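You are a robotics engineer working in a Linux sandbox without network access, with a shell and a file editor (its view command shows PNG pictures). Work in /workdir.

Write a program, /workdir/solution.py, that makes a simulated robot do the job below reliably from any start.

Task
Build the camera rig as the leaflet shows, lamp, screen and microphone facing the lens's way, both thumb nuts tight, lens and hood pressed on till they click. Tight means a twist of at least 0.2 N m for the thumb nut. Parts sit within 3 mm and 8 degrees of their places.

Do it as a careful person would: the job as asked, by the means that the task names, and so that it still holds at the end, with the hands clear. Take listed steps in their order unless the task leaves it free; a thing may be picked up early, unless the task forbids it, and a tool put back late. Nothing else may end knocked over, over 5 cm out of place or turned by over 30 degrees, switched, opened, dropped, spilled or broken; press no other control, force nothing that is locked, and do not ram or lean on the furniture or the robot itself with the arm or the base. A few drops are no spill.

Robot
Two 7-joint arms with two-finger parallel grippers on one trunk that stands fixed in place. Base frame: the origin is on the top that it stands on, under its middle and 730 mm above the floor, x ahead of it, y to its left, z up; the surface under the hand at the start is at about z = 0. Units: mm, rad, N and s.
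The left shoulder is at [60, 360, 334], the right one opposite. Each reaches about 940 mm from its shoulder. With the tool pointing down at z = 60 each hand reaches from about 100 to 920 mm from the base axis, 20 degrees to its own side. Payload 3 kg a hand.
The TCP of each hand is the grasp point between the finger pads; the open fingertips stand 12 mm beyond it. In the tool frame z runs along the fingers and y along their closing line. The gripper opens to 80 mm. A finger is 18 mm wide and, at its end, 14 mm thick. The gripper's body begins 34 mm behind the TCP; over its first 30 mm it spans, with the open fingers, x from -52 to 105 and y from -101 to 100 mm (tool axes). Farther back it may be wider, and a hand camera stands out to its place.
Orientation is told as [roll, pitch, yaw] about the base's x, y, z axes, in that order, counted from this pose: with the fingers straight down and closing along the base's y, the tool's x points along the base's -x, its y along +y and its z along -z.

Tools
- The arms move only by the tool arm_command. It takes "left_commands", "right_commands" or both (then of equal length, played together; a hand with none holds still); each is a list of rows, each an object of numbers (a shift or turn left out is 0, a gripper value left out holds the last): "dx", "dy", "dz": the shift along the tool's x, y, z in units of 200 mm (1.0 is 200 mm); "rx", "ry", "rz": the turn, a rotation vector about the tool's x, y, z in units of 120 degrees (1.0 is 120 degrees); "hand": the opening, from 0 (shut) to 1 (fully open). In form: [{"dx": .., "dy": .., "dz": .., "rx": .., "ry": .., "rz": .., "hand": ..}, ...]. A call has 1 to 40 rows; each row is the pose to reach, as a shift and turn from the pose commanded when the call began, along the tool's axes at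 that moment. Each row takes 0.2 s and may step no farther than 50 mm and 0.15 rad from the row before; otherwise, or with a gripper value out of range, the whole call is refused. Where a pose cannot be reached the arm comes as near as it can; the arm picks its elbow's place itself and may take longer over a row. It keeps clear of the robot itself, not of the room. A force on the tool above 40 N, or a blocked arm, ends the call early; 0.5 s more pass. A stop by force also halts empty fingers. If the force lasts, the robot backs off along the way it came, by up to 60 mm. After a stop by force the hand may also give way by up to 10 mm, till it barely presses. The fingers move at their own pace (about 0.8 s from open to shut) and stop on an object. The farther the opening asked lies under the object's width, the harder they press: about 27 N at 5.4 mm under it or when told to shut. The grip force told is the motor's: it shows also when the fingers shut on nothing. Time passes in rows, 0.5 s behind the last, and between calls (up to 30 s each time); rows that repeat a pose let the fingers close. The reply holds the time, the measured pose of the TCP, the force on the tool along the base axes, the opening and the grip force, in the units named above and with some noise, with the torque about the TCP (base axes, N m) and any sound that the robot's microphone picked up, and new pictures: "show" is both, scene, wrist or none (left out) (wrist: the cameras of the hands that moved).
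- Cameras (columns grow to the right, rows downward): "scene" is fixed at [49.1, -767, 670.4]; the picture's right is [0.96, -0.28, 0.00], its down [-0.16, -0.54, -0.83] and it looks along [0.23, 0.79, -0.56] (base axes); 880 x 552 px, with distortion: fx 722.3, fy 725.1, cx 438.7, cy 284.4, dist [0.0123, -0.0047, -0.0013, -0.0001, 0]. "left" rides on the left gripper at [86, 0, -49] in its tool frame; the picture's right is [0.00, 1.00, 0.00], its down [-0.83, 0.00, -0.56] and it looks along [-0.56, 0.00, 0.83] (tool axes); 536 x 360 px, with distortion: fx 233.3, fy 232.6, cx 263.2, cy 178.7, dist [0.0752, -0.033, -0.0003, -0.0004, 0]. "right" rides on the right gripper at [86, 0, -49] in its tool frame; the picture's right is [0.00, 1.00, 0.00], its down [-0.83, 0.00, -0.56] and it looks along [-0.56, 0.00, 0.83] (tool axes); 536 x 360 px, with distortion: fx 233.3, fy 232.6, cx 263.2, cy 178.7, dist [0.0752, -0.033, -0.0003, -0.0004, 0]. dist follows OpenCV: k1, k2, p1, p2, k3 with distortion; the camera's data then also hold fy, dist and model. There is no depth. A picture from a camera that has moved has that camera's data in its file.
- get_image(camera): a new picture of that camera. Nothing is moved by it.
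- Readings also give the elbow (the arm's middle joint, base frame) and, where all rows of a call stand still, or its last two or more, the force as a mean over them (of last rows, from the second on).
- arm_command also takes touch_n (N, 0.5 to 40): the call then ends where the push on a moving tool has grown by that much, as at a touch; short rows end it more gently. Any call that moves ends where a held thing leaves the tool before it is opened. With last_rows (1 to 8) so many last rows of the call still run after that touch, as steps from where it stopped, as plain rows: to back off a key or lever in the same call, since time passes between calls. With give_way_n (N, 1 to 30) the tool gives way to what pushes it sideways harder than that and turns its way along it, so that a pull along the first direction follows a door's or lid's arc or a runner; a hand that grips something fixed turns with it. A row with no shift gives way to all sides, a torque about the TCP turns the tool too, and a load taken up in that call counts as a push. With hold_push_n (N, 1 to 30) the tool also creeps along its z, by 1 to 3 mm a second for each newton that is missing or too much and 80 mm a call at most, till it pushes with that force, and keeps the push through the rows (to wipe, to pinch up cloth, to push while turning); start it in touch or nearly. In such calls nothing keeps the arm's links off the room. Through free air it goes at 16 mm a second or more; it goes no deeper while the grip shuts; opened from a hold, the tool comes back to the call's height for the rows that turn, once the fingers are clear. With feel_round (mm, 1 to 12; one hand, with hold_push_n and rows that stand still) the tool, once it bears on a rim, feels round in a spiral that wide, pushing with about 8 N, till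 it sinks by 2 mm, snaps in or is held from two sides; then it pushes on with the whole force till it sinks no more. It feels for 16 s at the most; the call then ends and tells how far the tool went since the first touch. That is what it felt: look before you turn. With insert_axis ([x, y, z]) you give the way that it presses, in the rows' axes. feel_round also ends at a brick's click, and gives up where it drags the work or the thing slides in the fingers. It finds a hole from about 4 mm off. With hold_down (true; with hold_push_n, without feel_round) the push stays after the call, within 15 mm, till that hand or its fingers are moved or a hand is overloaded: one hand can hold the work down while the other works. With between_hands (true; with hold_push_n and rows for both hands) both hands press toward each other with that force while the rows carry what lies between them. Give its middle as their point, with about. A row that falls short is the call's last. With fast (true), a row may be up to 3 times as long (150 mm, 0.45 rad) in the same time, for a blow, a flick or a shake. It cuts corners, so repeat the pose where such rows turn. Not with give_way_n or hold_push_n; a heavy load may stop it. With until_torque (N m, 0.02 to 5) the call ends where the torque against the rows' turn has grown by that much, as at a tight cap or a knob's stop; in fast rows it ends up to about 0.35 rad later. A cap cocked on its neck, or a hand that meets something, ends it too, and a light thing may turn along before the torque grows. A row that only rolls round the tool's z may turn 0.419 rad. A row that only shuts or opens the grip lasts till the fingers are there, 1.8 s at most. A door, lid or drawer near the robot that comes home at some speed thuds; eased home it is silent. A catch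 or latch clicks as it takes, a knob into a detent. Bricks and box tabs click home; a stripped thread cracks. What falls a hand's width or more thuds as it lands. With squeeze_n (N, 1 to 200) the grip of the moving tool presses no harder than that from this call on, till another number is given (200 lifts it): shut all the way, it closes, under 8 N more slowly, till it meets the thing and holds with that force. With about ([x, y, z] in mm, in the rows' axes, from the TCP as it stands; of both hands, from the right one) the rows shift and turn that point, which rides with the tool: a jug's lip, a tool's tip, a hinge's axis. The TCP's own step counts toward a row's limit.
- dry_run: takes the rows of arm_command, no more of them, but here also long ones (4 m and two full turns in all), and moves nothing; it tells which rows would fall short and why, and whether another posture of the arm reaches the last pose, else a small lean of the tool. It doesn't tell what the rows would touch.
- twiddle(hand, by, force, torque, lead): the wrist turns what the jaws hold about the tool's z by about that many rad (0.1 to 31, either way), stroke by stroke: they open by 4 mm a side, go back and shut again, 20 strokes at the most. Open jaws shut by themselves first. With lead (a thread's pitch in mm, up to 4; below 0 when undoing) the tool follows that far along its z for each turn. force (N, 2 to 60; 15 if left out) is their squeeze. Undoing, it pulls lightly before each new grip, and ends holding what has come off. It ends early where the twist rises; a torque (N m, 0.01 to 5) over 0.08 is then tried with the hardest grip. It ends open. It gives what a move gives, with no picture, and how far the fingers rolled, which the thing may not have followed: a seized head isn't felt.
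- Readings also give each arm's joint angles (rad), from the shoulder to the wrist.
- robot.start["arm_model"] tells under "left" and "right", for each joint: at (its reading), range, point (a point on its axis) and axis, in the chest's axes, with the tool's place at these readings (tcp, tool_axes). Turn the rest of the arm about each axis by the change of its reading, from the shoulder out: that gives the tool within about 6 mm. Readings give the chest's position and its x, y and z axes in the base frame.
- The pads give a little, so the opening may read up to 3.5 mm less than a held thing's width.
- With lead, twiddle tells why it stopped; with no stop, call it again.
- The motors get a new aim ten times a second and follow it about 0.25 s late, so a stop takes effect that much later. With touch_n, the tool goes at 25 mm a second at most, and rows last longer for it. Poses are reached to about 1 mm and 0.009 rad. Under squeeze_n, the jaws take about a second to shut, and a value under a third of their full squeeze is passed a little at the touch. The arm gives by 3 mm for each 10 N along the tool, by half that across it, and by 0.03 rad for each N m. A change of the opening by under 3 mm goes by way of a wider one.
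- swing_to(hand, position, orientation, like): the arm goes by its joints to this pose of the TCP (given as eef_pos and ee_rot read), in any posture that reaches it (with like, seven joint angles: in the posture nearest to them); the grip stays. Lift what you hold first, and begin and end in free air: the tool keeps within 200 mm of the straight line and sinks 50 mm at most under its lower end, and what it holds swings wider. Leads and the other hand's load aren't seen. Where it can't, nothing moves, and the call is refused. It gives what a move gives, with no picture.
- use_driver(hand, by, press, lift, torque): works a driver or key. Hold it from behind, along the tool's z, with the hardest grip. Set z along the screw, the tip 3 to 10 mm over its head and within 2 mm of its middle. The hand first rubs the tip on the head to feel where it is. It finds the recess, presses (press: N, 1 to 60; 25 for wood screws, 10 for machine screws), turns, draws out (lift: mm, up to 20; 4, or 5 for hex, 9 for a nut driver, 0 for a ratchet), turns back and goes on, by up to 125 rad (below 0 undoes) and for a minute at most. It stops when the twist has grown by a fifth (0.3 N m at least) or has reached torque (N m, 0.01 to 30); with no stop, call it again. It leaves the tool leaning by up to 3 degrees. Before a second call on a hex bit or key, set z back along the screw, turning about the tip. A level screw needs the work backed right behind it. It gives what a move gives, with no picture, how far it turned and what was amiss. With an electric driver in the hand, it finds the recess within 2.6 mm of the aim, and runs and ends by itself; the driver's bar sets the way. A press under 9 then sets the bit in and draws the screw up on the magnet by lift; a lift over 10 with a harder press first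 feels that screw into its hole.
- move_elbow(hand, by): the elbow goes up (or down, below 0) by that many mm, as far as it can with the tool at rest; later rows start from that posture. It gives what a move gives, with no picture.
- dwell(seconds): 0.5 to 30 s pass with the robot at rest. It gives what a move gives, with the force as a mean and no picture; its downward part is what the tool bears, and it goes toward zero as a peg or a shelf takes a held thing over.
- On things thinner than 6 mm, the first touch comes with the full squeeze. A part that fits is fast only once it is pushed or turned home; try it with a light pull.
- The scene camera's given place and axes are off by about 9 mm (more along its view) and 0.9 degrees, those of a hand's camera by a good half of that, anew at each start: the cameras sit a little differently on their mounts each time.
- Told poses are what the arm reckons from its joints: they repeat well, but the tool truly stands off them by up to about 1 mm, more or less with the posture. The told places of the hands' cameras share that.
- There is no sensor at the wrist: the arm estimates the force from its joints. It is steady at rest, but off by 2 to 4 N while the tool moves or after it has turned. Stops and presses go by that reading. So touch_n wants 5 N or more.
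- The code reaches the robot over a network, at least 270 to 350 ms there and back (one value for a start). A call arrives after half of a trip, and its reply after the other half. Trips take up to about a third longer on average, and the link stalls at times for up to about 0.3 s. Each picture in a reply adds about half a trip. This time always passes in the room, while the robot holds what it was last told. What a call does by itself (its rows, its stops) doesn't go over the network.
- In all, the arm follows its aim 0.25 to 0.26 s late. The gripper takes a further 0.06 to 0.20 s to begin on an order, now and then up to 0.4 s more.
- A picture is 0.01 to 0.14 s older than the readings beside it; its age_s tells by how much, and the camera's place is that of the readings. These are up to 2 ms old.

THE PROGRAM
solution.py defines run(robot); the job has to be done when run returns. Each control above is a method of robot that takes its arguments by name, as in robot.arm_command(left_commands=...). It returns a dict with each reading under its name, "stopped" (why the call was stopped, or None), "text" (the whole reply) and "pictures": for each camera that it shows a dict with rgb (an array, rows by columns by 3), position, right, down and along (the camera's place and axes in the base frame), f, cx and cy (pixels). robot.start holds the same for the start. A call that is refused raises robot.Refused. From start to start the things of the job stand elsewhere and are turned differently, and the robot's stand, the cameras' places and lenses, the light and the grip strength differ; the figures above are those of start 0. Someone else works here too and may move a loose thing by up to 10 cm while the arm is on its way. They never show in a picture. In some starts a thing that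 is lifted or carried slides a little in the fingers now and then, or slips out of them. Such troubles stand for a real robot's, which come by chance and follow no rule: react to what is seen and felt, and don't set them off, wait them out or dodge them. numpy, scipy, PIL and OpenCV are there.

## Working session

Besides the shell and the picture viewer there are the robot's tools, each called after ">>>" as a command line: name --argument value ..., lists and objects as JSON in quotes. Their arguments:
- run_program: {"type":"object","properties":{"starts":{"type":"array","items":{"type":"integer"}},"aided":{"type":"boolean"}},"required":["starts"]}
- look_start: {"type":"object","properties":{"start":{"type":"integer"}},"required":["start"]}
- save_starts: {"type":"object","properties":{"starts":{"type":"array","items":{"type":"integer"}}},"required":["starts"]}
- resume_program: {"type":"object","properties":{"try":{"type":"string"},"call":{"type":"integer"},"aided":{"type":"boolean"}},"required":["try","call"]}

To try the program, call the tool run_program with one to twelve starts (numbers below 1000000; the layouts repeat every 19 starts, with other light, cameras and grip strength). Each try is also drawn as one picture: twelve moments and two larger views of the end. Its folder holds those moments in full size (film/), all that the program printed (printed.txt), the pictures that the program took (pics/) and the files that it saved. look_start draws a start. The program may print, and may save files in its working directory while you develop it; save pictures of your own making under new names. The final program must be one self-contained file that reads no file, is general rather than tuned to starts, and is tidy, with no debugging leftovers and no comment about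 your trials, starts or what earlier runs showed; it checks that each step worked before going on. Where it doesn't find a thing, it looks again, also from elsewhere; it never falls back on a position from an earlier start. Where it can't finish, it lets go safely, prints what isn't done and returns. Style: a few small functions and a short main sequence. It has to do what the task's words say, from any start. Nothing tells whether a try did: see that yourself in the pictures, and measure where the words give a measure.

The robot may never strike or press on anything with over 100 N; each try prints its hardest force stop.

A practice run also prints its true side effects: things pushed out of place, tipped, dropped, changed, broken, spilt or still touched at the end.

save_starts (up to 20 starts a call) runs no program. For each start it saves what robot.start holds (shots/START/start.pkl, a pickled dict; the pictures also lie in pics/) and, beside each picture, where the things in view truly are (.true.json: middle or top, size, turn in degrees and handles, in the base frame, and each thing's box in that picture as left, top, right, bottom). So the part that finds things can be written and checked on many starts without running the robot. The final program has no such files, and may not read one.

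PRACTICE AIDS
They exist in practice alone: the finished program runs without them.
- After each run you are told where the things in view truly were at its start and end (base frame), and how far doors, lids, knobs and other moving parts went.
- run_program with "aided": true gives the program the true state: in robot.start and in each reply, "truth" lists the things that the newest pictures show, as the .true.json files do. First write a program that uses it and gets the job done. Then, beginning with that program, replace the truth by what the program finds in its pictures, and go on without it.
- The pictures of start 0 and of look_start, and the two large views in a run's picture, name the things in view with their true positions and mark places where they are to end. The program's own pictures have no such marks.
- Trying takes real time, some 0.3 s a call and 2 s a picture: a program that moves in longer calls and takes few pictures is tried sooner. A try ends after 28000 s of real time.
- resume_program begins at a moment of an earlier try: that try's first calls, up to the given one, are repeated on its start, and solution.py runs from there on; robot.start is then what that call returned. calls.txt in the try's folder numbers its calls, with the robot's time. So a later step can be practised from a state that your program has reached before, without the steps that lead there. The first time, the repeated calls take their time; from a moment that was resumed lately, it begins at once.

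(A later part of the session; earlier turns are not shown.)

```bash
cd /workdir; cat dev/c_arm.py dev/d_motion.py dev/f_parts.py
```

```text
from a_geometry import *
# ---------------------------------------------------------------- the arm's shape and kinematics


def balls(xs, ys, zs, radius):
    centres = grid(np.atleast_1d(xs), np.atleast_1d(ys), np.atleast_1d(zs))
    return np.c_[centres, np.full(len(centres), radius)]


HAND_BALLS = np.vstack([
    balls((-10, 10), span(-94, 94, 10), -42, 8.5), balls(0, span(-84, 84, 14), (-56, -74), 20),
    balls(0, span(-82, 82, 16), -96, 24), balls(0, 0, (-95, -110), 36), balls(0, 0, (-135, -165), 50),
    balls(0, (-50, -72, -92), -118, 14), balls(45, 45, -135, 32),
    balls(-41, (-7, 7), (-53, -63, -73), 13.5), balls(92, 0, -63, 22),
    *[balls(x, 0, -92 + 0.44 * (x - 30), 8) for x in span(30, 80, 8)]])
FINGER_BALLS = np.vstack([
    balls((-6, 0, 6), (3.5, 10.5), (8.5, 3, -3), 3.7), balls((-5, 0, 5), 13, -10, 5),
    balls((-5, 5), 16, -17, 6.5), balls((-4, 4), 19, (-25, -32), 8)])


def hand_balls(opening):
    """Spheres (x, y, z, radius) that cover the gripper, in the tool frame."""
    finger = FINGER_BALLS + [0, opening / 2, 0, 0]
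    return np.vstack([HAND_BALLS, finger, finger * [1, -1, 1, 1]])


class Chain:
    """Forward and inverse kinematics of one arm, for many postures at once."""

    def __init__(self, start, side):
        model = start['arm_model'][side]
        chest = frame(start['chest position'], np.array(start['chest axes']).T)
        self.at, self.limits = np.array(model['at']), np.array(model['range'])
        self.points = apply(chest, np.array(model['point']))
        self.axes = unit(np.array(model['axis']) @ chest[:3, :3].T)
        self.tool = chest @ frame(model['tcp'], Rotation.from_matrix(np.array(model['tool_axes']).T).as_matrix())
        self.cross = np.array([np.cross(np.eye(3), axis) for axis in self.axes])

    def forward(self, q):
        """Tool poses, joint places and joint axes."""
        R, t, places, axes = np.eye(3)[None].repeat(len(q), 0), np.zeros((len(q), 3)), [], []
        for point, axis, K, angle in zip(self.points, self.axes, self.cross, (q - self.at).T[..., None, None]):
            places.append(R @ point + t)
            axes.append(R @ axis)
            R = R @ (np.eye(3) + np.sin(angle) * K + (1 - np.cos(angle)) * (K @ K))
            t = places[-1] - R @ point
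        T = np.eye(4)[None].repeat(len(q), 0)
        T[:, :3, :3], T[:, :3, 3] = R, t
        return T @ self.tool, np.stack(places, 1), np.stack(axes, 1)

    def slack(self, q):
        return np.minimum(q - self.limits[:, 0], self.limits[:, 1] - q).min(-1)

    def solve(self, goals, q, rounds=12, relax=0.0):
        """Postures near q for the goals, and whether they reach; relax draws them off the joint limits."""
        middle, half = self.limits.mean(1), np.ptp(self.limits, axis=1) / 2
        for left in range(rounds, -1, -1):
            T, places, axes = self.forward(q)
            twist = Rotation.from_matrix(goals[..., :3, :3] @ T[:, :3, :3].transpose(0, 2, 1)).as_rotvec()
            error = np.c_[(goals[..., :3, 3] - T[:, :3, 3]) / 300, twist]
            if not left:
                return q, np.linalg.norm(error, axis=1) < 0.003
            Jt = np.concatenate([np.cross(axes, T[:, None, :3, 3] - places) / 300, axes], 2)
            J = Jt.transpose(0, 2, 1)
            u = (q - middle) / half
            pull = -relax * (left > 3) * (u ** 7 + [0, 0, 0.4, 0, 0.1, 0, 0] * u)
            rest = error[..., None] - J @ pull[..., None]
            step = (Jt @ np.linalg.solve(J @ Jt + 1e-3 * np.eye(6), rest))[..., 0] + pull
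            step /= np.maximum(1, np.abs(step).max(1) / 0.5)[:, None]
            q = np.clip(q + step, self.limits[:, 0] + 0.03, self.limits[:, 1] - 0.03)

    def seeds(self, goals):
        """Elbow-up postures that face the goals: three elbow leans and two wrist turns for each."""
        out = goals[:, :3, 3] - 150 * goals[:, :3, 2] - self.points[0]
        bearing, sign = np.arctan2(out[:, 1], out[:, 0]), self.axes[0, 2]
        yaw = np.arctan2(-goals[:, 0, 1], goals[:, 1, 1])
        roll = (sign * (bearing - yaw) + 0.785 + np.pi) % (2 * np.pi) - np.pi - 0.785
        rolls = (np.clip(roll, -3.4, 1.8), np.clip(roll - 2 * np.pi * np.sign(roll + 0.785), -3.4, 1.8))
        one = np.ones(len(goals))
        return np.stack([np.stack([sign * bearing - lean, -0.2 * one, lean * one, 2.3 * one, 0 * one, one, r], 1)
                         for lean in (0, -0.8, 0.8) for r in rolls], 1)

    def link_balls(self, q):
        """Tool poses and spheres that cover the upper arm, forearm and wrist."""
        T, P, A = self.forward(q)
        along = unit(P[:, 5] - P[:, 3])
        down = T[:, :3, 2]
        wrist = P[:, 6] - 107 * down
        spheres = [(P[:, 1] + s * (P[:, 2] - P[:, 1]), 68) for s in (0.3, 0.55, 0.8)]
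        spheres += [(P[:, 3] + s * A[:, 3], 66) for s in (-55, 0, 55)]
        spheres += [(P[:, 5] - s * np.sign((along * A[:, 4]).sum(1))[:, None] * A[:, 4], 66) for s in (300, 235, 170)]
        spheres += [(P[:, 5] - s * along + t * A[:, 5], 60) for s in (0, 85) for t in (-65, 0, 65)]
        spheres += [(wrist, 56), (wrist - 40 * down, 52)]
        return T, np.stack([np.c_[c, np.full(len(q), r)] for c, r in spheres], 1)

    def trunk_balls(self):
        x, y, top = self.points[0]
        return np.vstack([balls(x, y, top, 132), balls(x, y, (130, 200), 78), balls((x - 70, x - 15), (y - 30, y + 30), 45, 88)])
from c_arm import *
# ---------------------------------------------------------------- obstacles and moving

CAMERA_MOUNT = frame((86, 0, -49), Rotation.from_matrix(np.array([[0, 1, 0], [-0.8274, 0, -0.5617], [-0.5617, 0, 0.8274]]).T).as_matrix())
FAR = 30.0


class Mount:
    """Where a hand camera sits in its tool's frame."""
    local = CAMERA_MOUNT


class Obstacles:
    """Surface points of things, flat bounds (normal, offset) and spheres of the robot."""

    def __init__(self, points, bounds, spheres):
        self.tree, self.bounds, self.spheres = cKDTree(points, leafsize=32, balanced_tree=False), bounds, spheres

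    def room(self, centres, radii):
        """Least gap (FAR at most) between each set of spheres and the things and bounds."""
        gaps = (centres @ self.bounds[:, :3].T - self.bounds[:, 3]).min(-1) - radii
        for pick in (radii < 10, (radii >= 10) & (radii < 40), radii >= 40):
            if pick.any():
                found = self.tree.query(centres[:, pick], distance_upper_bound=radii[pick].max() + FAR)[0]
                gaps[:, pick] = np.minimum(gaps[:, pick], found - radii[pick])
        return np.minimum(gaps.min(1), FAR)

    def hand_room(self, poses, shape):
        return self.room(apply(poses, shape[:, :3]), shape[:, 3])

    def arm_room(self, chain, q, shape):
        """Least gap of hand and links; links and other robot parts get 15 mm of extra berth."""
        T, links = chain.link_balls(q)
        hand = apply(T, shape[:, :3])
        gaps = np.minimum(self.room(hand, shape[:, 3]), self.room(links[..., :3], links[0, :, 3]) - 15)
        coarse = np.concatenate([links[:, 3:], np.c_[hand, np.tile(shape[:, 3:], (len(q), 1, 1))][:, ::5]], 1)
        for own, others in ((coarse, self.spheres), (coarse[:, 6:], chain.trunk_balls())):
            apart = np.linalg.norm(own[:, :, None, :3] - others[:, :3], axis=-1) - own[:, :, None, 3] - others[:, 3]
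            gaps = np.minimum(gaps, apart.min((1, 2)) - 15)
        return gaps


def between(A, B, step, degrees):
    """Poses along the straight way from A (left out) to B."""
    v = gap(A, B)
    n = int(np.ceil(max(np.linalg.norm(v[:3]) / step, np.linalg.norm(v[3:]) / degrees, 1e-6)))
    return [A @ nudge(v * i / n) for i in range(1, n + 1)]


def find_path(chain, start, goal, clear):
    """Postures that lead from start to goal by straight joint moves, all passing clear(); None if there are none."""
    def free(a, b):
        steps = span(0, 1, 0.03 / max(np.abs(b - a).max(), 0.03))
        return all(clear(a + s[:, None] * (b - a)).all() for s in (steps[::4], steps))

    def raised(q, rise):
        up, ok = chain.solve(moved(chain.forward(q[None])[0], rise), q[None])
        return up[0] if ok[0] and free(q, up[0]) else None

    if free(start, goal):
        return [goal]
    trees = [[[start]], [[goal]]]
    for rise in ((0, 0, 60), (0, 0, 140), (-70, 0, 110), (0, 0, 240), (-120, 0, 200)):
        for near, far in (trees, trees[::-1]):
            up = raised(near[0][0], rise)
            if up is not None:
                near.append([near[0][0], up])
    ways = sorted((a + b[::-1] for a in trees[0] for b in trees[1]), key=lambda w: np.abs(np.diff(w, axis=0)).max(1).sum() + 0.5 * len(w))
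    for way in ways:
        joint = 1 if len(way) == 4 or (len(way) == 3 and any(way[1] is a[-1] for a in trees[0])) else 0
        if free(way[joint], way[joint + 1]):
            return way[1:]
    for _ in range(60):
        a, b = (tree[RNG.integers(len(tree))] for tree in trees)
        via = np.clip((a[-1] + b[-1]) / 2 + RNG.normal(0, 0.4, 7) - [0, 0.3, 0, 0, 0, 0, 0], *(chain.limits + [0.1, -0.1]).T)
        if clear(via[None])[0] and free(a[-1], via) and free(via, b[-1]):
            return (a + [via] + b[::-1])[1:]
    return None


class Arm:
    """One arm with its gripper and camera."""

    def __init__(self, robot, side):
        self.robot, self.side, self.chain = robot, side, Chain(robot.start, side)
        self.mount = Mount()
        self.load = np.zeros((0, 4))
        self.read(robot.start)
        self.aim = self.pose

    def read(self, reply):
        self.reply = reply
        value = lambda name: np.array(reply[f'{self.side}_{name}'], float)
        self.pose = frame(value('eef_pos'), Rotation.from_euler('xyz', value('ee_rot')).as_matrix()) @ TOOL_DOWN
        self.q, self.force, self.torque = value('joint angles'), value('force'), value('wrist_torque')
        self.opening = float(value('opening'))
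        return reply

    def shape(self):
        return np.vstack([hand_balls(self.opening), self.load])

    def spheres(self):
        """Coarse cover of the whole arm, for the other one to avoid."""
        T, links = self.chain.link_balls(self.q[None])
        hand = np.vstack([balls(0, span(-70, 70, 35), -70, 52), balls(0, (-30, 30), -10, 40), balls((-40, 55, 92), 0, -65, 30),
                          balls(0, 0, -135, 70), self.load[::10] + [0, 0, 0, 10]])
        return np.vstack([self.chain.trunk_balls(), links[0], np.c_[apply(T[0], hand[:, :3]), hand[:, 3]]])

    def follow(self, poses, opening=None, **options):
        """Plays the poses as rows of one call."""
        rows = []
        for T in poses:
            v = gap(self.aim, T) / [200, 200, 200, 120, 120, 120]
            rows.append(dict(zip(('dx', 'dy', 'dz', 'rx', 'ry', 'rz'), v.tolist())))
            if opening is not None:
                rows[-1]['hand'] = float(np.clip(opening / 80, 0, 1))
        reply = self.read(self.robot.arm_command(**{self.side + '_commands': rows}, **options))
        self.aim = self.pose if reply['stopped'] else poses[-1]
        return reply

    def move(self, goal, step=30, **options):
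        poses = between(self.aim, goal, step, 7)
        for i in range(0, len(poses), 36):
            reply = self.follow(poses[i:i + 36], **options)
            if reply['stopped']:
                break
        return reply

    def swing(self, q):
        T = self.chain.forward(q[None])[0][0]
        angles = Rotation.from_matrix((T @ TOOL_DOWN)[:3, :3]).as_euler('xyz')
        reply = self.read(self.robot.swing_to(hand=self.side, position=T[:3, 3].tolist(), orientation=angles.tolist(), like=q.tolist()))
        self.aim = self.pose if reply['stopped'] else T
        return reply

    def postures(self, goals, obstacles, shape, margin):
        """For each goal the best clear posture and its cost (infinite where there is none)."""
        seeds = np.concatenate([self.chain.seeds(goals), np.tile(self.q, (len(goals), 1, 1))], 1)
        q, ok = self.chain.solve(np.repeat(goals, seeds.shape[1], 0), seeds.reshape(-1, 7), 18, 0.5)
        ok &= self.chain.slack(q) > 0.1
        if ok.any():
            ok[ok] = obstacles.arm_room(self.chain, q[ok], shape) > margin
        cost = 0.25 * np.abs(q - self.q).max(1) + 3 * np.maximum(0, 0.5 - self.chain.slack(q)) + 0.3 * np.abs(q[:, 2])
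        cost = np.where(ok, cost + np.maximum(0, 0.9 - q[:, 3]), np.inf).reshape(len(goals), -1)
        best = cost.argmin(1)
        return q.reshape(len(goals), -1, 7)[np.arange(len(goals)), best], cost.min(1)

    def travel(self, q, obstacles):
        """Goes to a posture on a clear way; False if there is none."""
        shape = self.shape()
        ends = np.array([self.q, q])
        tight = obstacles.arm_room(self.chain, ends, shape) - 1.5

        def clear(qs):
            apart = np.abs(qs[:, None] - ends).max(2)
            return obstacles.arm_room(self.chain, qs, shape) > np.minimum(14, (tight + 40 * apart).min(1))

        path = find_path(self.chain, self.q, q, clear)
        for waypoint in path or ():
            if self.swing(waypoint)['stopped']:
                raise Trouble(f'the {self.side} arm was stopped on its way')
        return path is not None
from e_vision import *
# ---------------------------------------------------------------- the parts: origin under the middle, front towards -y

FORWARD = turn(X, 90)


def peg(x, y, z, colour, at=(0, 0)):
    sides = (at[0] - x, at[0] + x), (at[1] - y, at[1] + y)
    return block(*sides, (z[0], z[1] - 1.5), colour, 0), block(*sides, (z[1] - 1.5, z[1]), colour, 0, 1)


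def disc(radius, z, colour, at=np.eye(4)):
    return cylinder(radius, (z - 0.1, z + 0.05), colour, 0, at)


def patch(x, y, z, colour):
    return block(x, y, (z - 0.1, z + 0.05), colour, 0)


SHAPES = {
    'baseplate': Shape(
        block(100, 60, (0, 14), 'slate', 1.5), *peg(17.5, 5.7, (14, 22), 'steel', (0, -25)),
        *[cylinder(4, (14, 119), 'steel', 0.8, shift(x, -25)) for x in (-76, 76)],
        *[block((-79.8, -10.2), y, (14, 26), 'black', 0) for y in ((15.2, 19.6), (52.4, 56.8))],
        *[block(x, (19.6, 52.4), (14, 26), 'black', 0) for x in ((-79.8, -75.4), (-14.6, -10.2))],
        block((46, 64), (29, 47), (14, 125), 'steel', 1), *peg(6, 4.5, (125, 137), 'steel', (55, 38))),
    'power bank': Shape(block(30, 16, (0, 40), 'beige', 1)),
    'release plate': Shape(block(35, 20, (0, 12), 'red', 1), *peg(16, 5, (12, 21), 'steel')),
    'camera': Shape(
        block(55, 23, (0, 64.3), 'black', 3), block(18, 20.7, (64.3, 78.3), 'black', 0, 4.8),
        cylinder(24.5, (23, 30), 'steel', 0, shift(z=33.2) @ FORWARD), disc(19.1, 30, 'black', shift(z=33.2) @ FORWARD),
        patch((-49.25, -30.75), 15.25, 64.3, 'hole'), patch((38.7, 41.3), 12.3, 64.3, 'hole'),
        *[patch(x, 14.7, 64.3, 'blue') for x in ((35.8, 38.3), (41.7, 44.2))]),
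    'memory card': Shape(block(1.1, 12, (0, 32), 'blue', 0.2), step=2),
    'battery': Shape(block(9, 15, (0, 42), 'green', 1)),
    'side grip': Shape(cylinder(13.9, (0, 91), 'brown', 0), disc(4.25, 91, 'hole')),
    'bridge bar': Shape(block(92, 18, (0, 8), 'steel', 0.5), *[disc(4.5, 8, 'hole', shift(x)) for x in (-76, 76)],
                        *peg(6, 4.5, (8, 20), 'black', (-24, 0)), *peg(4.5, 6, (8, 20), 'blue', (34, 0))),
    'thumb nut': Shape(cylinder(13.5, (0, 14), 'gold', 0), disc(4.1, 14, 'hole')),
    'lens': Shape(cylinder(18.7, (0, 7), 'steel', 0), cylinder(24, (7, 44), 'black', 0), cylinder(24.1, (38, 40.5), 'blue', 0),
                  cylinder(21, (44, 52.2), 'black', 0.5), disc(17, 52.2, 'glass')),
    'hood': Shape(cylinder(25.3, (0, 8), 'black', 0), cylinder(26.8, (8, 22), 'black', 0), disc(23.2, 22, 'open')),
    'shock mount': Shape(block(10, 12, (0, 22), 'blue', 2), *peg(4.5, 6, (22, 34), 'black')),
    'lamp': Shape(block(28, 11, (0, 52), 'white', 1), block(22, (-11.05, -10.9), (8, 48), 'leds', 0),
                  *[block(x, (-17.3, -11), (0, 40), 'white') for x in ((-28, -23), (23, 28))]),
    'microphone': Shape(
        block(8.6, 8.8, (0, 18), 'black', 0.5), cylinder(9.5, (-35, 13), 'steel', 1, shift(z=25.5) @ FORWARD),
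        cylinder(8.2, (13, 43), 'steel', 1.5, shift(z=25.5) @ FORWARD),
        *[cylinder(8.3, (y, y + 1.4), 'vents', 0, shift(z=25.5) @ FORWARD) for y in span(18, 38.8, 4.2)], step=2),
    'filter': Shape(block(25, 1.5, (0, 58), 'amber', 0.2)),
    'windscreen': Shape(cylinder(14.6, (0, 31), 'red', 0), cylinder(12.8, (31, 35.3), 'red', 0), cylinder(8.5, (35.3, 38.3), 'red', 0)),
    'monitor': Shape(block(42, 10, (0, 62), 'black', 2), block(38.5, (-10.05, -9.9), (14, 58), 'screen', 0),
                     block(26, (9.9, 10.05), (26.8, 53.2), 'vents', 0)),
}
HOLDERS = {'memory card': block(15, 20, (-5, 11), 'wood', 0.5), 'filter': block(32, 15, (-5, 12), 'wood', 0.5)}
ROUND = ('side grip', 'thumb nut', 'lens', 'hood', 'windscreen')
ONE_WAY = ('baseplate', 'camera', 'bridge bar', 'lamp', 'microphone', 'monitor')
LOOKALIKES = {'shock mount': (0, 90), **dict.fromkeys(ONE_WAY, (0, 180))}
```

```bash
cd /workdir; cat dev/e_vision.py dev/g_survey.py
```

```text
from b_shapes import *
from d_motion import *
# ---------------------------------------------------------------- fitting shapes to pictures

LYING_FREE = np.array([20, 20, 0, 0, 0, 20.0])


class Thing:
    """A shape at a pose; with a parent (a thing or an arm) it rides on that."""

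    def __init__(self, name, shape, local, parent=None):
        self.name, self.shape, self.local, self.parent = name, shape, local, parent

    @property
    def pose(self):
        return self.local if self.parent is None else self.parent.pose @ self.local

    def lineage(self):
        return [self] + (self.parent.lineage() if isinstance(self.parent, Thing) else [])

    @property
    def centre(self):
        return apply(self.pose, self.shape.centre)

    def points(self):
        return apply(self.pose, self.shape.points)

    def cast(self, origin, rays):
        t, colour, normal = self.shape.cast(apply(inv(self.pose), origin), rays @ self.pose[:3, :3])
        return t, colour, normal @ self.pose[:3, :3].T


class View:
    """A picture of a hand camera, with its colours scaled so that the table is 1."""

    def __init__(self, picture, arm, hidden=np.zeros((0, 4))):
        self.mount, self.tool, self.opening, self.local = arm.mount, arm.pose, arm.opening, np.eye(4)
        self.focal, self.middle = np.array([picture['f'], picture['fy']]), np.array([picture['cx'], picture['cy']])
        self.k1, self.k2, self.p1, self.p2 = picture['dist'][:4]
        rgb = picture['rgb'].astype(np.float32)
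        self.size = np.array(rgb.shape[1::-1])
        self.mask = self.outline_mask(hidden)
        self.image = rgb / table_colour(rgb, self.mask)
        self.tones = tones(cv2.GaussianBlur(self.image, (0, 0), 0.7))
        self.slant, calm = edge_slant(self.tones)
        self.bare = calm * likeness(self.tones, tones(COLOURS[0]))
        self.plain = (calm > 0.4) & (self.tones[..., 0] > -1.1) & (np.hypot(self.tones[..., 1], self.tones[..., 2]) < 0.14)

    @property
    def camera(self):
        return self.tool @ self.mount.local @ self.local

    def pixels(self, c):
        """Pixels of points given in the camera's frame."""
        depth = np.maximum(c[..., 2], 5)
        x, y = np.clip(c[..., 0] / depth, -1.3, 1.3), np.clip(c[..., 1] / depth, -1.0, 1.0)
        r = x * x + y * y
        gain = 1 + r * (self.k1 + self.k2 * r) + 2 * (self.p1 * y + self.p2 * x)
        return np.stack([x * gain + self.p2 * r, y * gain + self.p1 * r], -1) * self.focal + self.middle

    def project(self, points):
        return self.pixels(apply(inv(self.camera), points))

    def rays(self, pixels):
        """Rays (camera's frame, depth 1) through pixels."""
        rays = np.c_[(pixels - self.middle) / self.focal, np.ones(len(pixels))]
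        for _ in range(5):
            rays[:, :2] += (pixels - self.pixels(100 * rays)) / self.focal
        return rays

    def outline_mask(self, hidden):
        """Which pixels are free of the fingers and of the hidden spheres."""
        mask = np.ones(self.size[::-1], np.uint8)
        for points in finger_hulls(self.opening):
            cv2.fillConvexPoly(mask, cv2.convexHull(self.pixels(apply(inv(self.mount.local), points)).astype(np.int32)), 0)
        for centre, radius in zip(apply(inv(self.camera), hidden[:, :3]), hidden[:, 3]):
            rim = centre + radius * unit(grid(*[(-1, -0.4, 0.4, 1)] * 3))
            if rim[:, 2].min() > 5:
                cv2.fillConvexPoly(mask, cv2.convexHull(self.pixels(rim).astype(np.int32)), 0)
        mask[:3], mask[-3:], mask[:, :3], mask[:, -3:] = 0, 0, 0, 0
        return mask > 0

    def may_show(self, thing):
        return self.mask[self.index(self.project(apply(thing.pose, thing.shape.points[::23])))].any()

    def index(self, pixels):
        u = np.clip(np.rint(pixels).astype(int), 0, self.size - 1)
        return u[..., 1], u[..., 0]

    def sample(self, pixels, image=None):
        u = pixels.astype(np.float32)
        return cv2.remap(self.image if image is None else image, u[..., 0], u[..., 1], cv2.INTER_LINEAR, borderMode=cv2.BORDER_REPLICATE)


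def finger_hulls(opening):
    pad = grid((-10, 10), (-1, 15.5), (-7, 13))
    shank = np.vstack([grid((-10, 10), (8, 18), (-5,)), grid((-11.5, 11.5), (15, 27.5), (-30,))])
    root = grid((-12, 12), (0, 28), (-27, -40))
    return [(p + [0, opening / 2, 0]) * [1, side, 1] for p in (pad, shank, root) for side in (1, -1)]


def table_colour(rgb, mask):
    """The usual colour of the smooth, grey, bright part of a picture."""
    soft = cv2.GaussianBlur(rgb, (0, 0), 2)
    grey = soft.mean(2)
    rough = cv2.dilate(grey, np.ones((9, 9))) - cv2.erode(grey, np.ones((9, 9)))
    plain = mask & (rough < 0.08 * grey) & (np.ptp(soft, axis=2) < 0.3 * grey)
    plain = plain if plain.sum() > 500 else mask
    return np.median(soft[plain & (grey >= np.percentile(grey[plain], 35))], 0)


def tones(rgb):
    """Brightness and two hues on a log scale."""
    return np.log(np.maximum(rgb, 0) + 0.05) @ np.array([[1 / 3, 1, 0], [1 / 3, -1, -1], [1 / 3, 0, 1]], np.float32)


def likeness(seen, expected):
    """From 0 to 1, how well tones agree; light and gloss may pale or deepen a hue."""
    size = np.hypot(expected[..., 1], expected[..., 2]) + 1e-6
    d = seen - expected
    along = (d[..., 1] * expected[..., 1] + d[..., 2] * expected[..., 2]) / size
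    across = np.maximum(d[..., 1] ** 2 + d[..., 2] ** 2 - along ** 2, 0)
    return np.exp(-0.5 * ((d[..., 0] / 0.4) ** 2 + (along / (0.055 + 0.42 * size)) ** 2 + across / (0.055 + 0.15 * size) ** 2))


def edge_slant(image):
    """For each pixel the doubled angle of the edges near it, as long as they are clear, and how calm it is there."""
    gx, gy = (ndimage.gaussian_filter(image, (0.9, 0.9, 0), order=order) for order in ((0, 1, 0), (1, 0, 0)))
    xx, xy, yy = (cv2.GaussianBlur((a * b).sum(2), (0, 0), 1.0) for a, b in ((gx, gx), (gx, gy), (gy, gy)))
    total = xx + yy + 0.035 ** 2
    return np.stack([yy - xx, -2 * xy], -1) / total[..., None], 0.035 ** 2 / total


def trace(things, origin, rays):
    """Distance (in ray lengths), colour and normal of what the rays meet first; the table if nothing else."""
    t = np.where(rays[:, 2] < -1e-6, (origin[2] + 1) / np.maximum(-rays[:, 2], 1e-6), 1e3)
    colour, normal, ways = np.zeros(len(rays), int), np.tile(Z, (len(rays), 1)), unit(rays)
    for thing in things:
        near = np.flatnonzero(np.linalg.norm(np.cross(ways, thing.centre - origin), axis=1) < thing.shape.radius + 1)
        if len(near):
            hit = thing.cast(origin, rays[near])
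            first = hit[0] < t[near]
            for old, new in zip((t, colour, normal), hit):
                old[near[first]] = new[first]
    return t, colour, normal


def shaded(colour, normal):
    return COLOURS[colour] * (0.54 + 0.46 * np.maximum(normal[..., 2:], -0.5))


def facing_edges(edges, eye):
    """Where a shape's edges appear from eye (both in its frame), their tangents, and whether they face it."""
    core, tangent, a, b, radius, side = np.split(edges, (3, 6, 9, 12, 13), 1)
    sight = unit(eye - core)
    towards = (a * sight).sum(-1), (b * sight).sum(-1)
    across, middle = unit(np.cross(tangent, sight)), unit(a + b)
    across *= np.where(side != 0, side, np.sign((across * middle).sum(-1, keepdims=True)))
    outline = (np.minimum(*towards) < 0.05) | (side[:, 0] != 0)
    shown = ((np.maximum(*towards) > 0) | (side[:, 0] != 0)) & (np.abs((tangent * sight).sum(-1)) < 0.97)
    return core + radius * np.where(outline[..., None], across, middle), tangent, shown


class Match:
    """Where a picture shows the edges of a thing, looked for within reach pixels of where its pose puts them."""

    def __init__(self, view, thing, scene, reach, most=400):
        self.view, self.thing = view, thing
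        eye = view.camera[:3, 3]
        points, tangent, shown = facing_edges(thing.shape.edges, apply(inv(thing.pose), eye))
        world, tangent = apply(thing.pose, points), tangent @ thing.pose[:3, :3].T
        keep = np.flatnonzero(shown & view.mask[view.index(view.project(world))])
        keep = keep[np.unique(np.linspace(0, len(keep) - 1, min(most, len(keep))).astype(int))]
        rays = world[keep] - eye
        distance = np.linalg.norm(rays, axis=1)
        aside = unit(np.cross(tangent[keep], rays)) * (0.9 * distance / view.focal[0])[:, None]
        t, colour, normal = trace(scene, eye, np.vstack([rays + k * aside for k in (0, 1, -1, 2.6, -2.6)]))
        t, colour, look = t.reshape(5, -1), colour.reshape(5, -1), shaded(colour, normal).reshape(5, -1, 3)
        distinct = (colour[1] != colour[2]) | (np.linalg.norm(np.subtract(*normal.reshape(5, -1, 3)[1:3]), axis=1) > 0.5)
        good = distinct & ((1 - t[0]) * distance < 1.0) & ((1 - t[1:3].min(0)) * distance < 12)
        self.index = keep[good]
        self.points, self.step, self.unsure = points[self.index], (look[1] - look[2])[good], np.isin(colour[1:3, good], UNSURE).any(0)
        narrow = (colour[1:3] != colour[3:]).any(0)[good]
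        self.expected = np.clip(np.linalg.norm(self.step, axis=1) / 0.3, 0.3, 1) * np.where(narrow, 0.2, 1)
        self.pixels = view.project(world[self.index])
        along = unit(view.project(world[self.index] + 0.2 * tangent[self.index]) - self.pixels)
        self.normals = along[:, ::-1] * [-1, 1]
        self.normals *= np.sign(((view.project((world[keep] + aside)[good]) - self.pixels) * self.normals).sum(1))[:, None]
        self.offsets, self.weights = self.search(along, reach) if good.any() else np.zeros((2, 0))
        self.targets = (self.pixels * self.normals).sum(1) + self.offsets

    def search(self, along, reach):
        s = np.arange(-2 * int(reach) - 6, 2 * int(reach) + 7) / 2
        line = self.pixels[:, None] + s[:, None] * self.normals[:, None]
        profile = sum(self.view.sample(line + k * along[:, None]) for k in (-1, 0, 1)) / 3
        slope = 2 * ndimage.gaussian_filter1d(profile, 1.3, axis=1, order=1)
        strength = np.linalg.norm(slope, axis=2)
        agree = (slope * unit(self.step)[:, None]).sum(2) / (strength + 1e-6)
        sure = (~self.unsure * np.clip(np.linalg.norm(self.step, axis=1) / 0.12, 0, 1))[:, None]
        clarity = strength ** 2 / (strength ** 2 + 0.04 ** 2) * (1 - sure * (1 - np.clip(agree + 0.2, 0, 1)))
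        peak = (strength >= np.roll(strength, 1, 1)) & (strength > np.roll(strength, -1, 1)) & (np.abs(s) <= reach)
        k = (peak * clarity * strength ** 0.3 * np.exp(-(s / reach) ** 2)).argmax(1).clip(1, len(s) - 2)
        n = np.arange(len(k))
        before, at, after = strength[n, k - 1], strength[n, k], strength[n, k + 1]
        fine = np.clip((before - after) / np.minimum(2 * (before - 2 * at + after), -1e-9), -0.5, 0.5)
        return s[k] + fine / 2, clarity[n, k] * peak[n, k] * self.expected

    def linear(self):
        """The points, how far (pixels) each is from its edge, and the change of that for a shift of the point."""
        camera, world = self.view.camera, apply(self.thing.pose, self.points)
        c = apply(inv(camera), world)
        level = (self.view.pixels(c + np.vstack([0 * X, 0.01 * np.eye(3)])[:, None]) * self.normals).sum(2)
        return world, self.targets - level[0], (level[1:] - level[0]).T / 0.01 @ camera[:3, :3].T

    def support(self, tolerance=1.0):
        """How much of the expected edge is there, and how much is expected."""
        return (self.weights * np.exp(-0.5 * (self.linear()[1] / tolerance) ** 2)).sum(), self.expected.sum()


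def twist_rows(world, gradient, pivot):
    R = pivot[:3, :3]
    return np.c_[gradient @ R, np.radians(np.cross(world - pivot[:3, 3], gradient) @ R)]


class Leeway:
    """How far (mm and degrees, about a pivot in its own frame) a thing, camera mount or view may stray from an anchor."""

    def __init__(self, item, spread, pivot=np.eye(4), anchor=None):
        self.item, self.spread, self.pivot = item, np.array(spread) + 1e-6, pivot
        self.anchor = item.local if anchor is None else anchor

    def strayed(self):
        return gap(self.anchor @ self.pivot, self.item.local @ self.pivot)

    def step(self, v):
        self.item.local = self.item.local @ self.pivot @ nudge(v) @ inv(self.pivot)


def on_table(thing, spread=LYING_FREE):
    return Leeway(thing, spread, inv(thing.pose) @ frame(thing.centre))


def adjust(matches, leeways, scale, rounds=3):
    """Uses the leeways to make the matched edges fall into place. Returns the spreads that remain."""
    column = {leeway.item: 6 * i for i, leeway in enumerate(leeways)}
    spread = np.concatenate([leeway.spread for leeway in leeways])
    for _ in range(rounds):
        H, b = np.diag(spread ** -2.0), -np.concatenate([leeway.strayed() for leeway in leeways]) / spread ** 2
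        for match in matches:
            world, miss, gradient = match.linear()
            weight = match.weights / (1 + (miss / scale) ** 2) ** 2 / 0.6 ** 2
            things, cameras = ([k for k in keys if k in column] for keys in (match.thing.lineage(), (match.view.mount, match.view)))
            J = np.hstack([twist_rows(world, gradient, k.pose @ leeways[column[k] // 6].pivot) for k in things]
                          + [-twist_rows(world, gradient, match.view.camera) for _ in cameras])
            at = np.concatenate([column[k] + np.arange(6) for k in things + cameras])
            H[np.ix_(at, at)] += J.T @ (J * weight[:, None])
            b[at] += J.T @ (miss * weight)
        covariance = np.linalg.inv(H)
        for leeway, step in zip(leeways, (covariance @ b).reshape(-1, 6)):
            leeway.step(step)
    return np.sqrt(np.diag(covariance)).reshape(-1, 6)


def fit(leeways, views, others, reaches=(5, 3, 2), most=400):
    """Draws things onto their edges in the views. Returns for each the share of its edges that is then borne out."""
    things = [leeway.item for leeway in leeways if isinstance(leeway.item, Thing)]
    scene = things + [other for other in others if other not in things]
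    for reach in reaches:
        matches = [Match(view, thing, scene, reach, most) for thing in things for view in views if view.may_show(thing)]
        matches = [match for match in matches if len(match.index)]
        adjust(matches, leeways, 0.45 * reach)
    sums = np.array([sum((np.array(m.support()) for m in matches if m.thing is thing), np.zeros(2)) for thing in things])
    return sums[:, 0] / (sums[:, 1] + 5)
from e_vision import *
# ---------------------------------------------------------------- calibrating the hand cameras


def match_features(views):
    """Pairs of rays to the same spot: the two views' numbers and the two rays (cameras' frames)."""
    sift = cv2.SIFT_create(900, contrastThreshold=0.02, enable_precise_upscale=True)
    found = []
    for view in views:
        grey = np.clip(150 * view.image.mean(2), 0, 255).astype(np.uint8)
        spots, marks = sift.detectAndCompute(grey, cv2.erode(view.mask.astype(np.uint8), np.ones((11, 11))))
        found.append((view.rays(np.array([s.pt for s in spots]).reshape(-1, 2)), marks))
    rows = [np.r_[i, j, found[i][0][a.queryIdx], found[j][0][a.trainIdx]]
            for i, j in itertools.combinations(range(len(views)), 2)
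            if np.linalg.norm(views[i].camera[:3, 3] - views[j].camera[:3, 3]) > 60 and min(len(found[i][0]), len(found[j][0])) > 2
            for a, b in cv2.BFMatcher().knnMatch(found[i][1], found[j][1], k=2) if a.distance < 0.72 * b.distance]
    rows = np.array(rows)
    return rows[:, 0].astype(int), rows[:, 1].astype(int), rows[:, 2:5], rows[:, 5:]


def calibrate(arms, views):
    """Sets the camera mounts so that rays to the same spots meet. Returns those spots."""
    i, j, first, second = match_features(views)

    def rays(x):
        for arm, v in zip(arms, x.reshape(-1, 6)):
            arm.mount.local = CAMERA_MOUNT @ nudge(v)
        T = np.array([view.camera for view in views])
        return T[i, :3, 3], T[j, :3, 3], unit((T[i, :3, :3] @ first[..., None])[..., 0]), unit((T[j, :3, :3] @ second[..., None])[..., 0])

    def misses(x):
        p, q, a, b = rays(x)
        apart = (np.cross(a, b) * (p - q)).sum(1) / np.hypot(*np.linalg.norm(np.cross([a, b], p - q), axis=2))
        return np.r_[apart * views[0].focal[0], 0.2 * x / np.tile([5, 5, 5, 0.5, 0.5, 0.5], len(arms))]

    x = np.zeros(6 * len(arms))
    for scale in (3, 1, 0.4):
        x = least_squares(misses, x, loss='cauchy', f_scale=scale, x_scale=np.tile([5, 5, 5, 0.5, 0.5, 0.5], len(arms))).x
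    good = np.abs(misses(x)[:len(i)]) < 0.7
    p, q, a, b = rays(x)
    normal = np.cross(a, b)
    depth = (np.cross(q - p, b) * normal).sum(1) / (normal ** 2).sum(1)
    return (p + depth[:, None] * a)[good & (depth > 50) & (np.linalg.norm(normal, axis=1) > 0.2)]


LEAFLET = Shape(block((0, 1), 210, (0, 297), 'white', 0), step=6)


def find_leaflets(spots, views):
    """The leaflets, largest patch of print first: sheets that lean back by 30 degrees."""
    spots, found = spots[(spots[:, 2] > 20) & (spots[:, 2] < 260) & (spots[:, 0] > 300)], []
    while len(spots) > 25 and len(found) < 2:
        best = np.zeros(len(spots), bool)
        for yaw in span(-25, 25, 0.5):
            lean = turn(Z, yaw) @ turn(Y, 30)
            local = spots @ lean[:3, :3]
            depth = np.argmax(np.convolve(np.bincount(np.clip(local[:, 0], 0, 900).astype(int)), np.ones(5), 'same')) + 0.5
            flat = np.abs(local[:, 0] - depth) < 3
            side = np.sort(local[flat, 1])
            runs = np.split(side, np.flatnonzero(np.diff(side) > 70) + 1)
            run = max(runs, key=len)
            if len(run) > best.sum():
                left, right = run[-1] + 14, run[0] - 14
                middle = (left + right) / 2 if left - right > 380 else left - 210 if abs(left) < abs(right) else right + 210
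                best, pose = flat & np.isin(local[:, 1], run), turn(Z, yaw) @ shift(depth / np.cos(np.radians(30)), middle) @ turn(Y, 30)
        if best.sum() < 25:
            break
        found.append(Thing('leaflet', LEAFLET, pose))
        fit([on_table(found[-1], (1, 20, 0, 0, 0, 1))], views, found, (16, 8, 4, 2))
        spots = spots[np.abs(apply(inv(pose), spots)[:, 1]) > 240]
    return found
```

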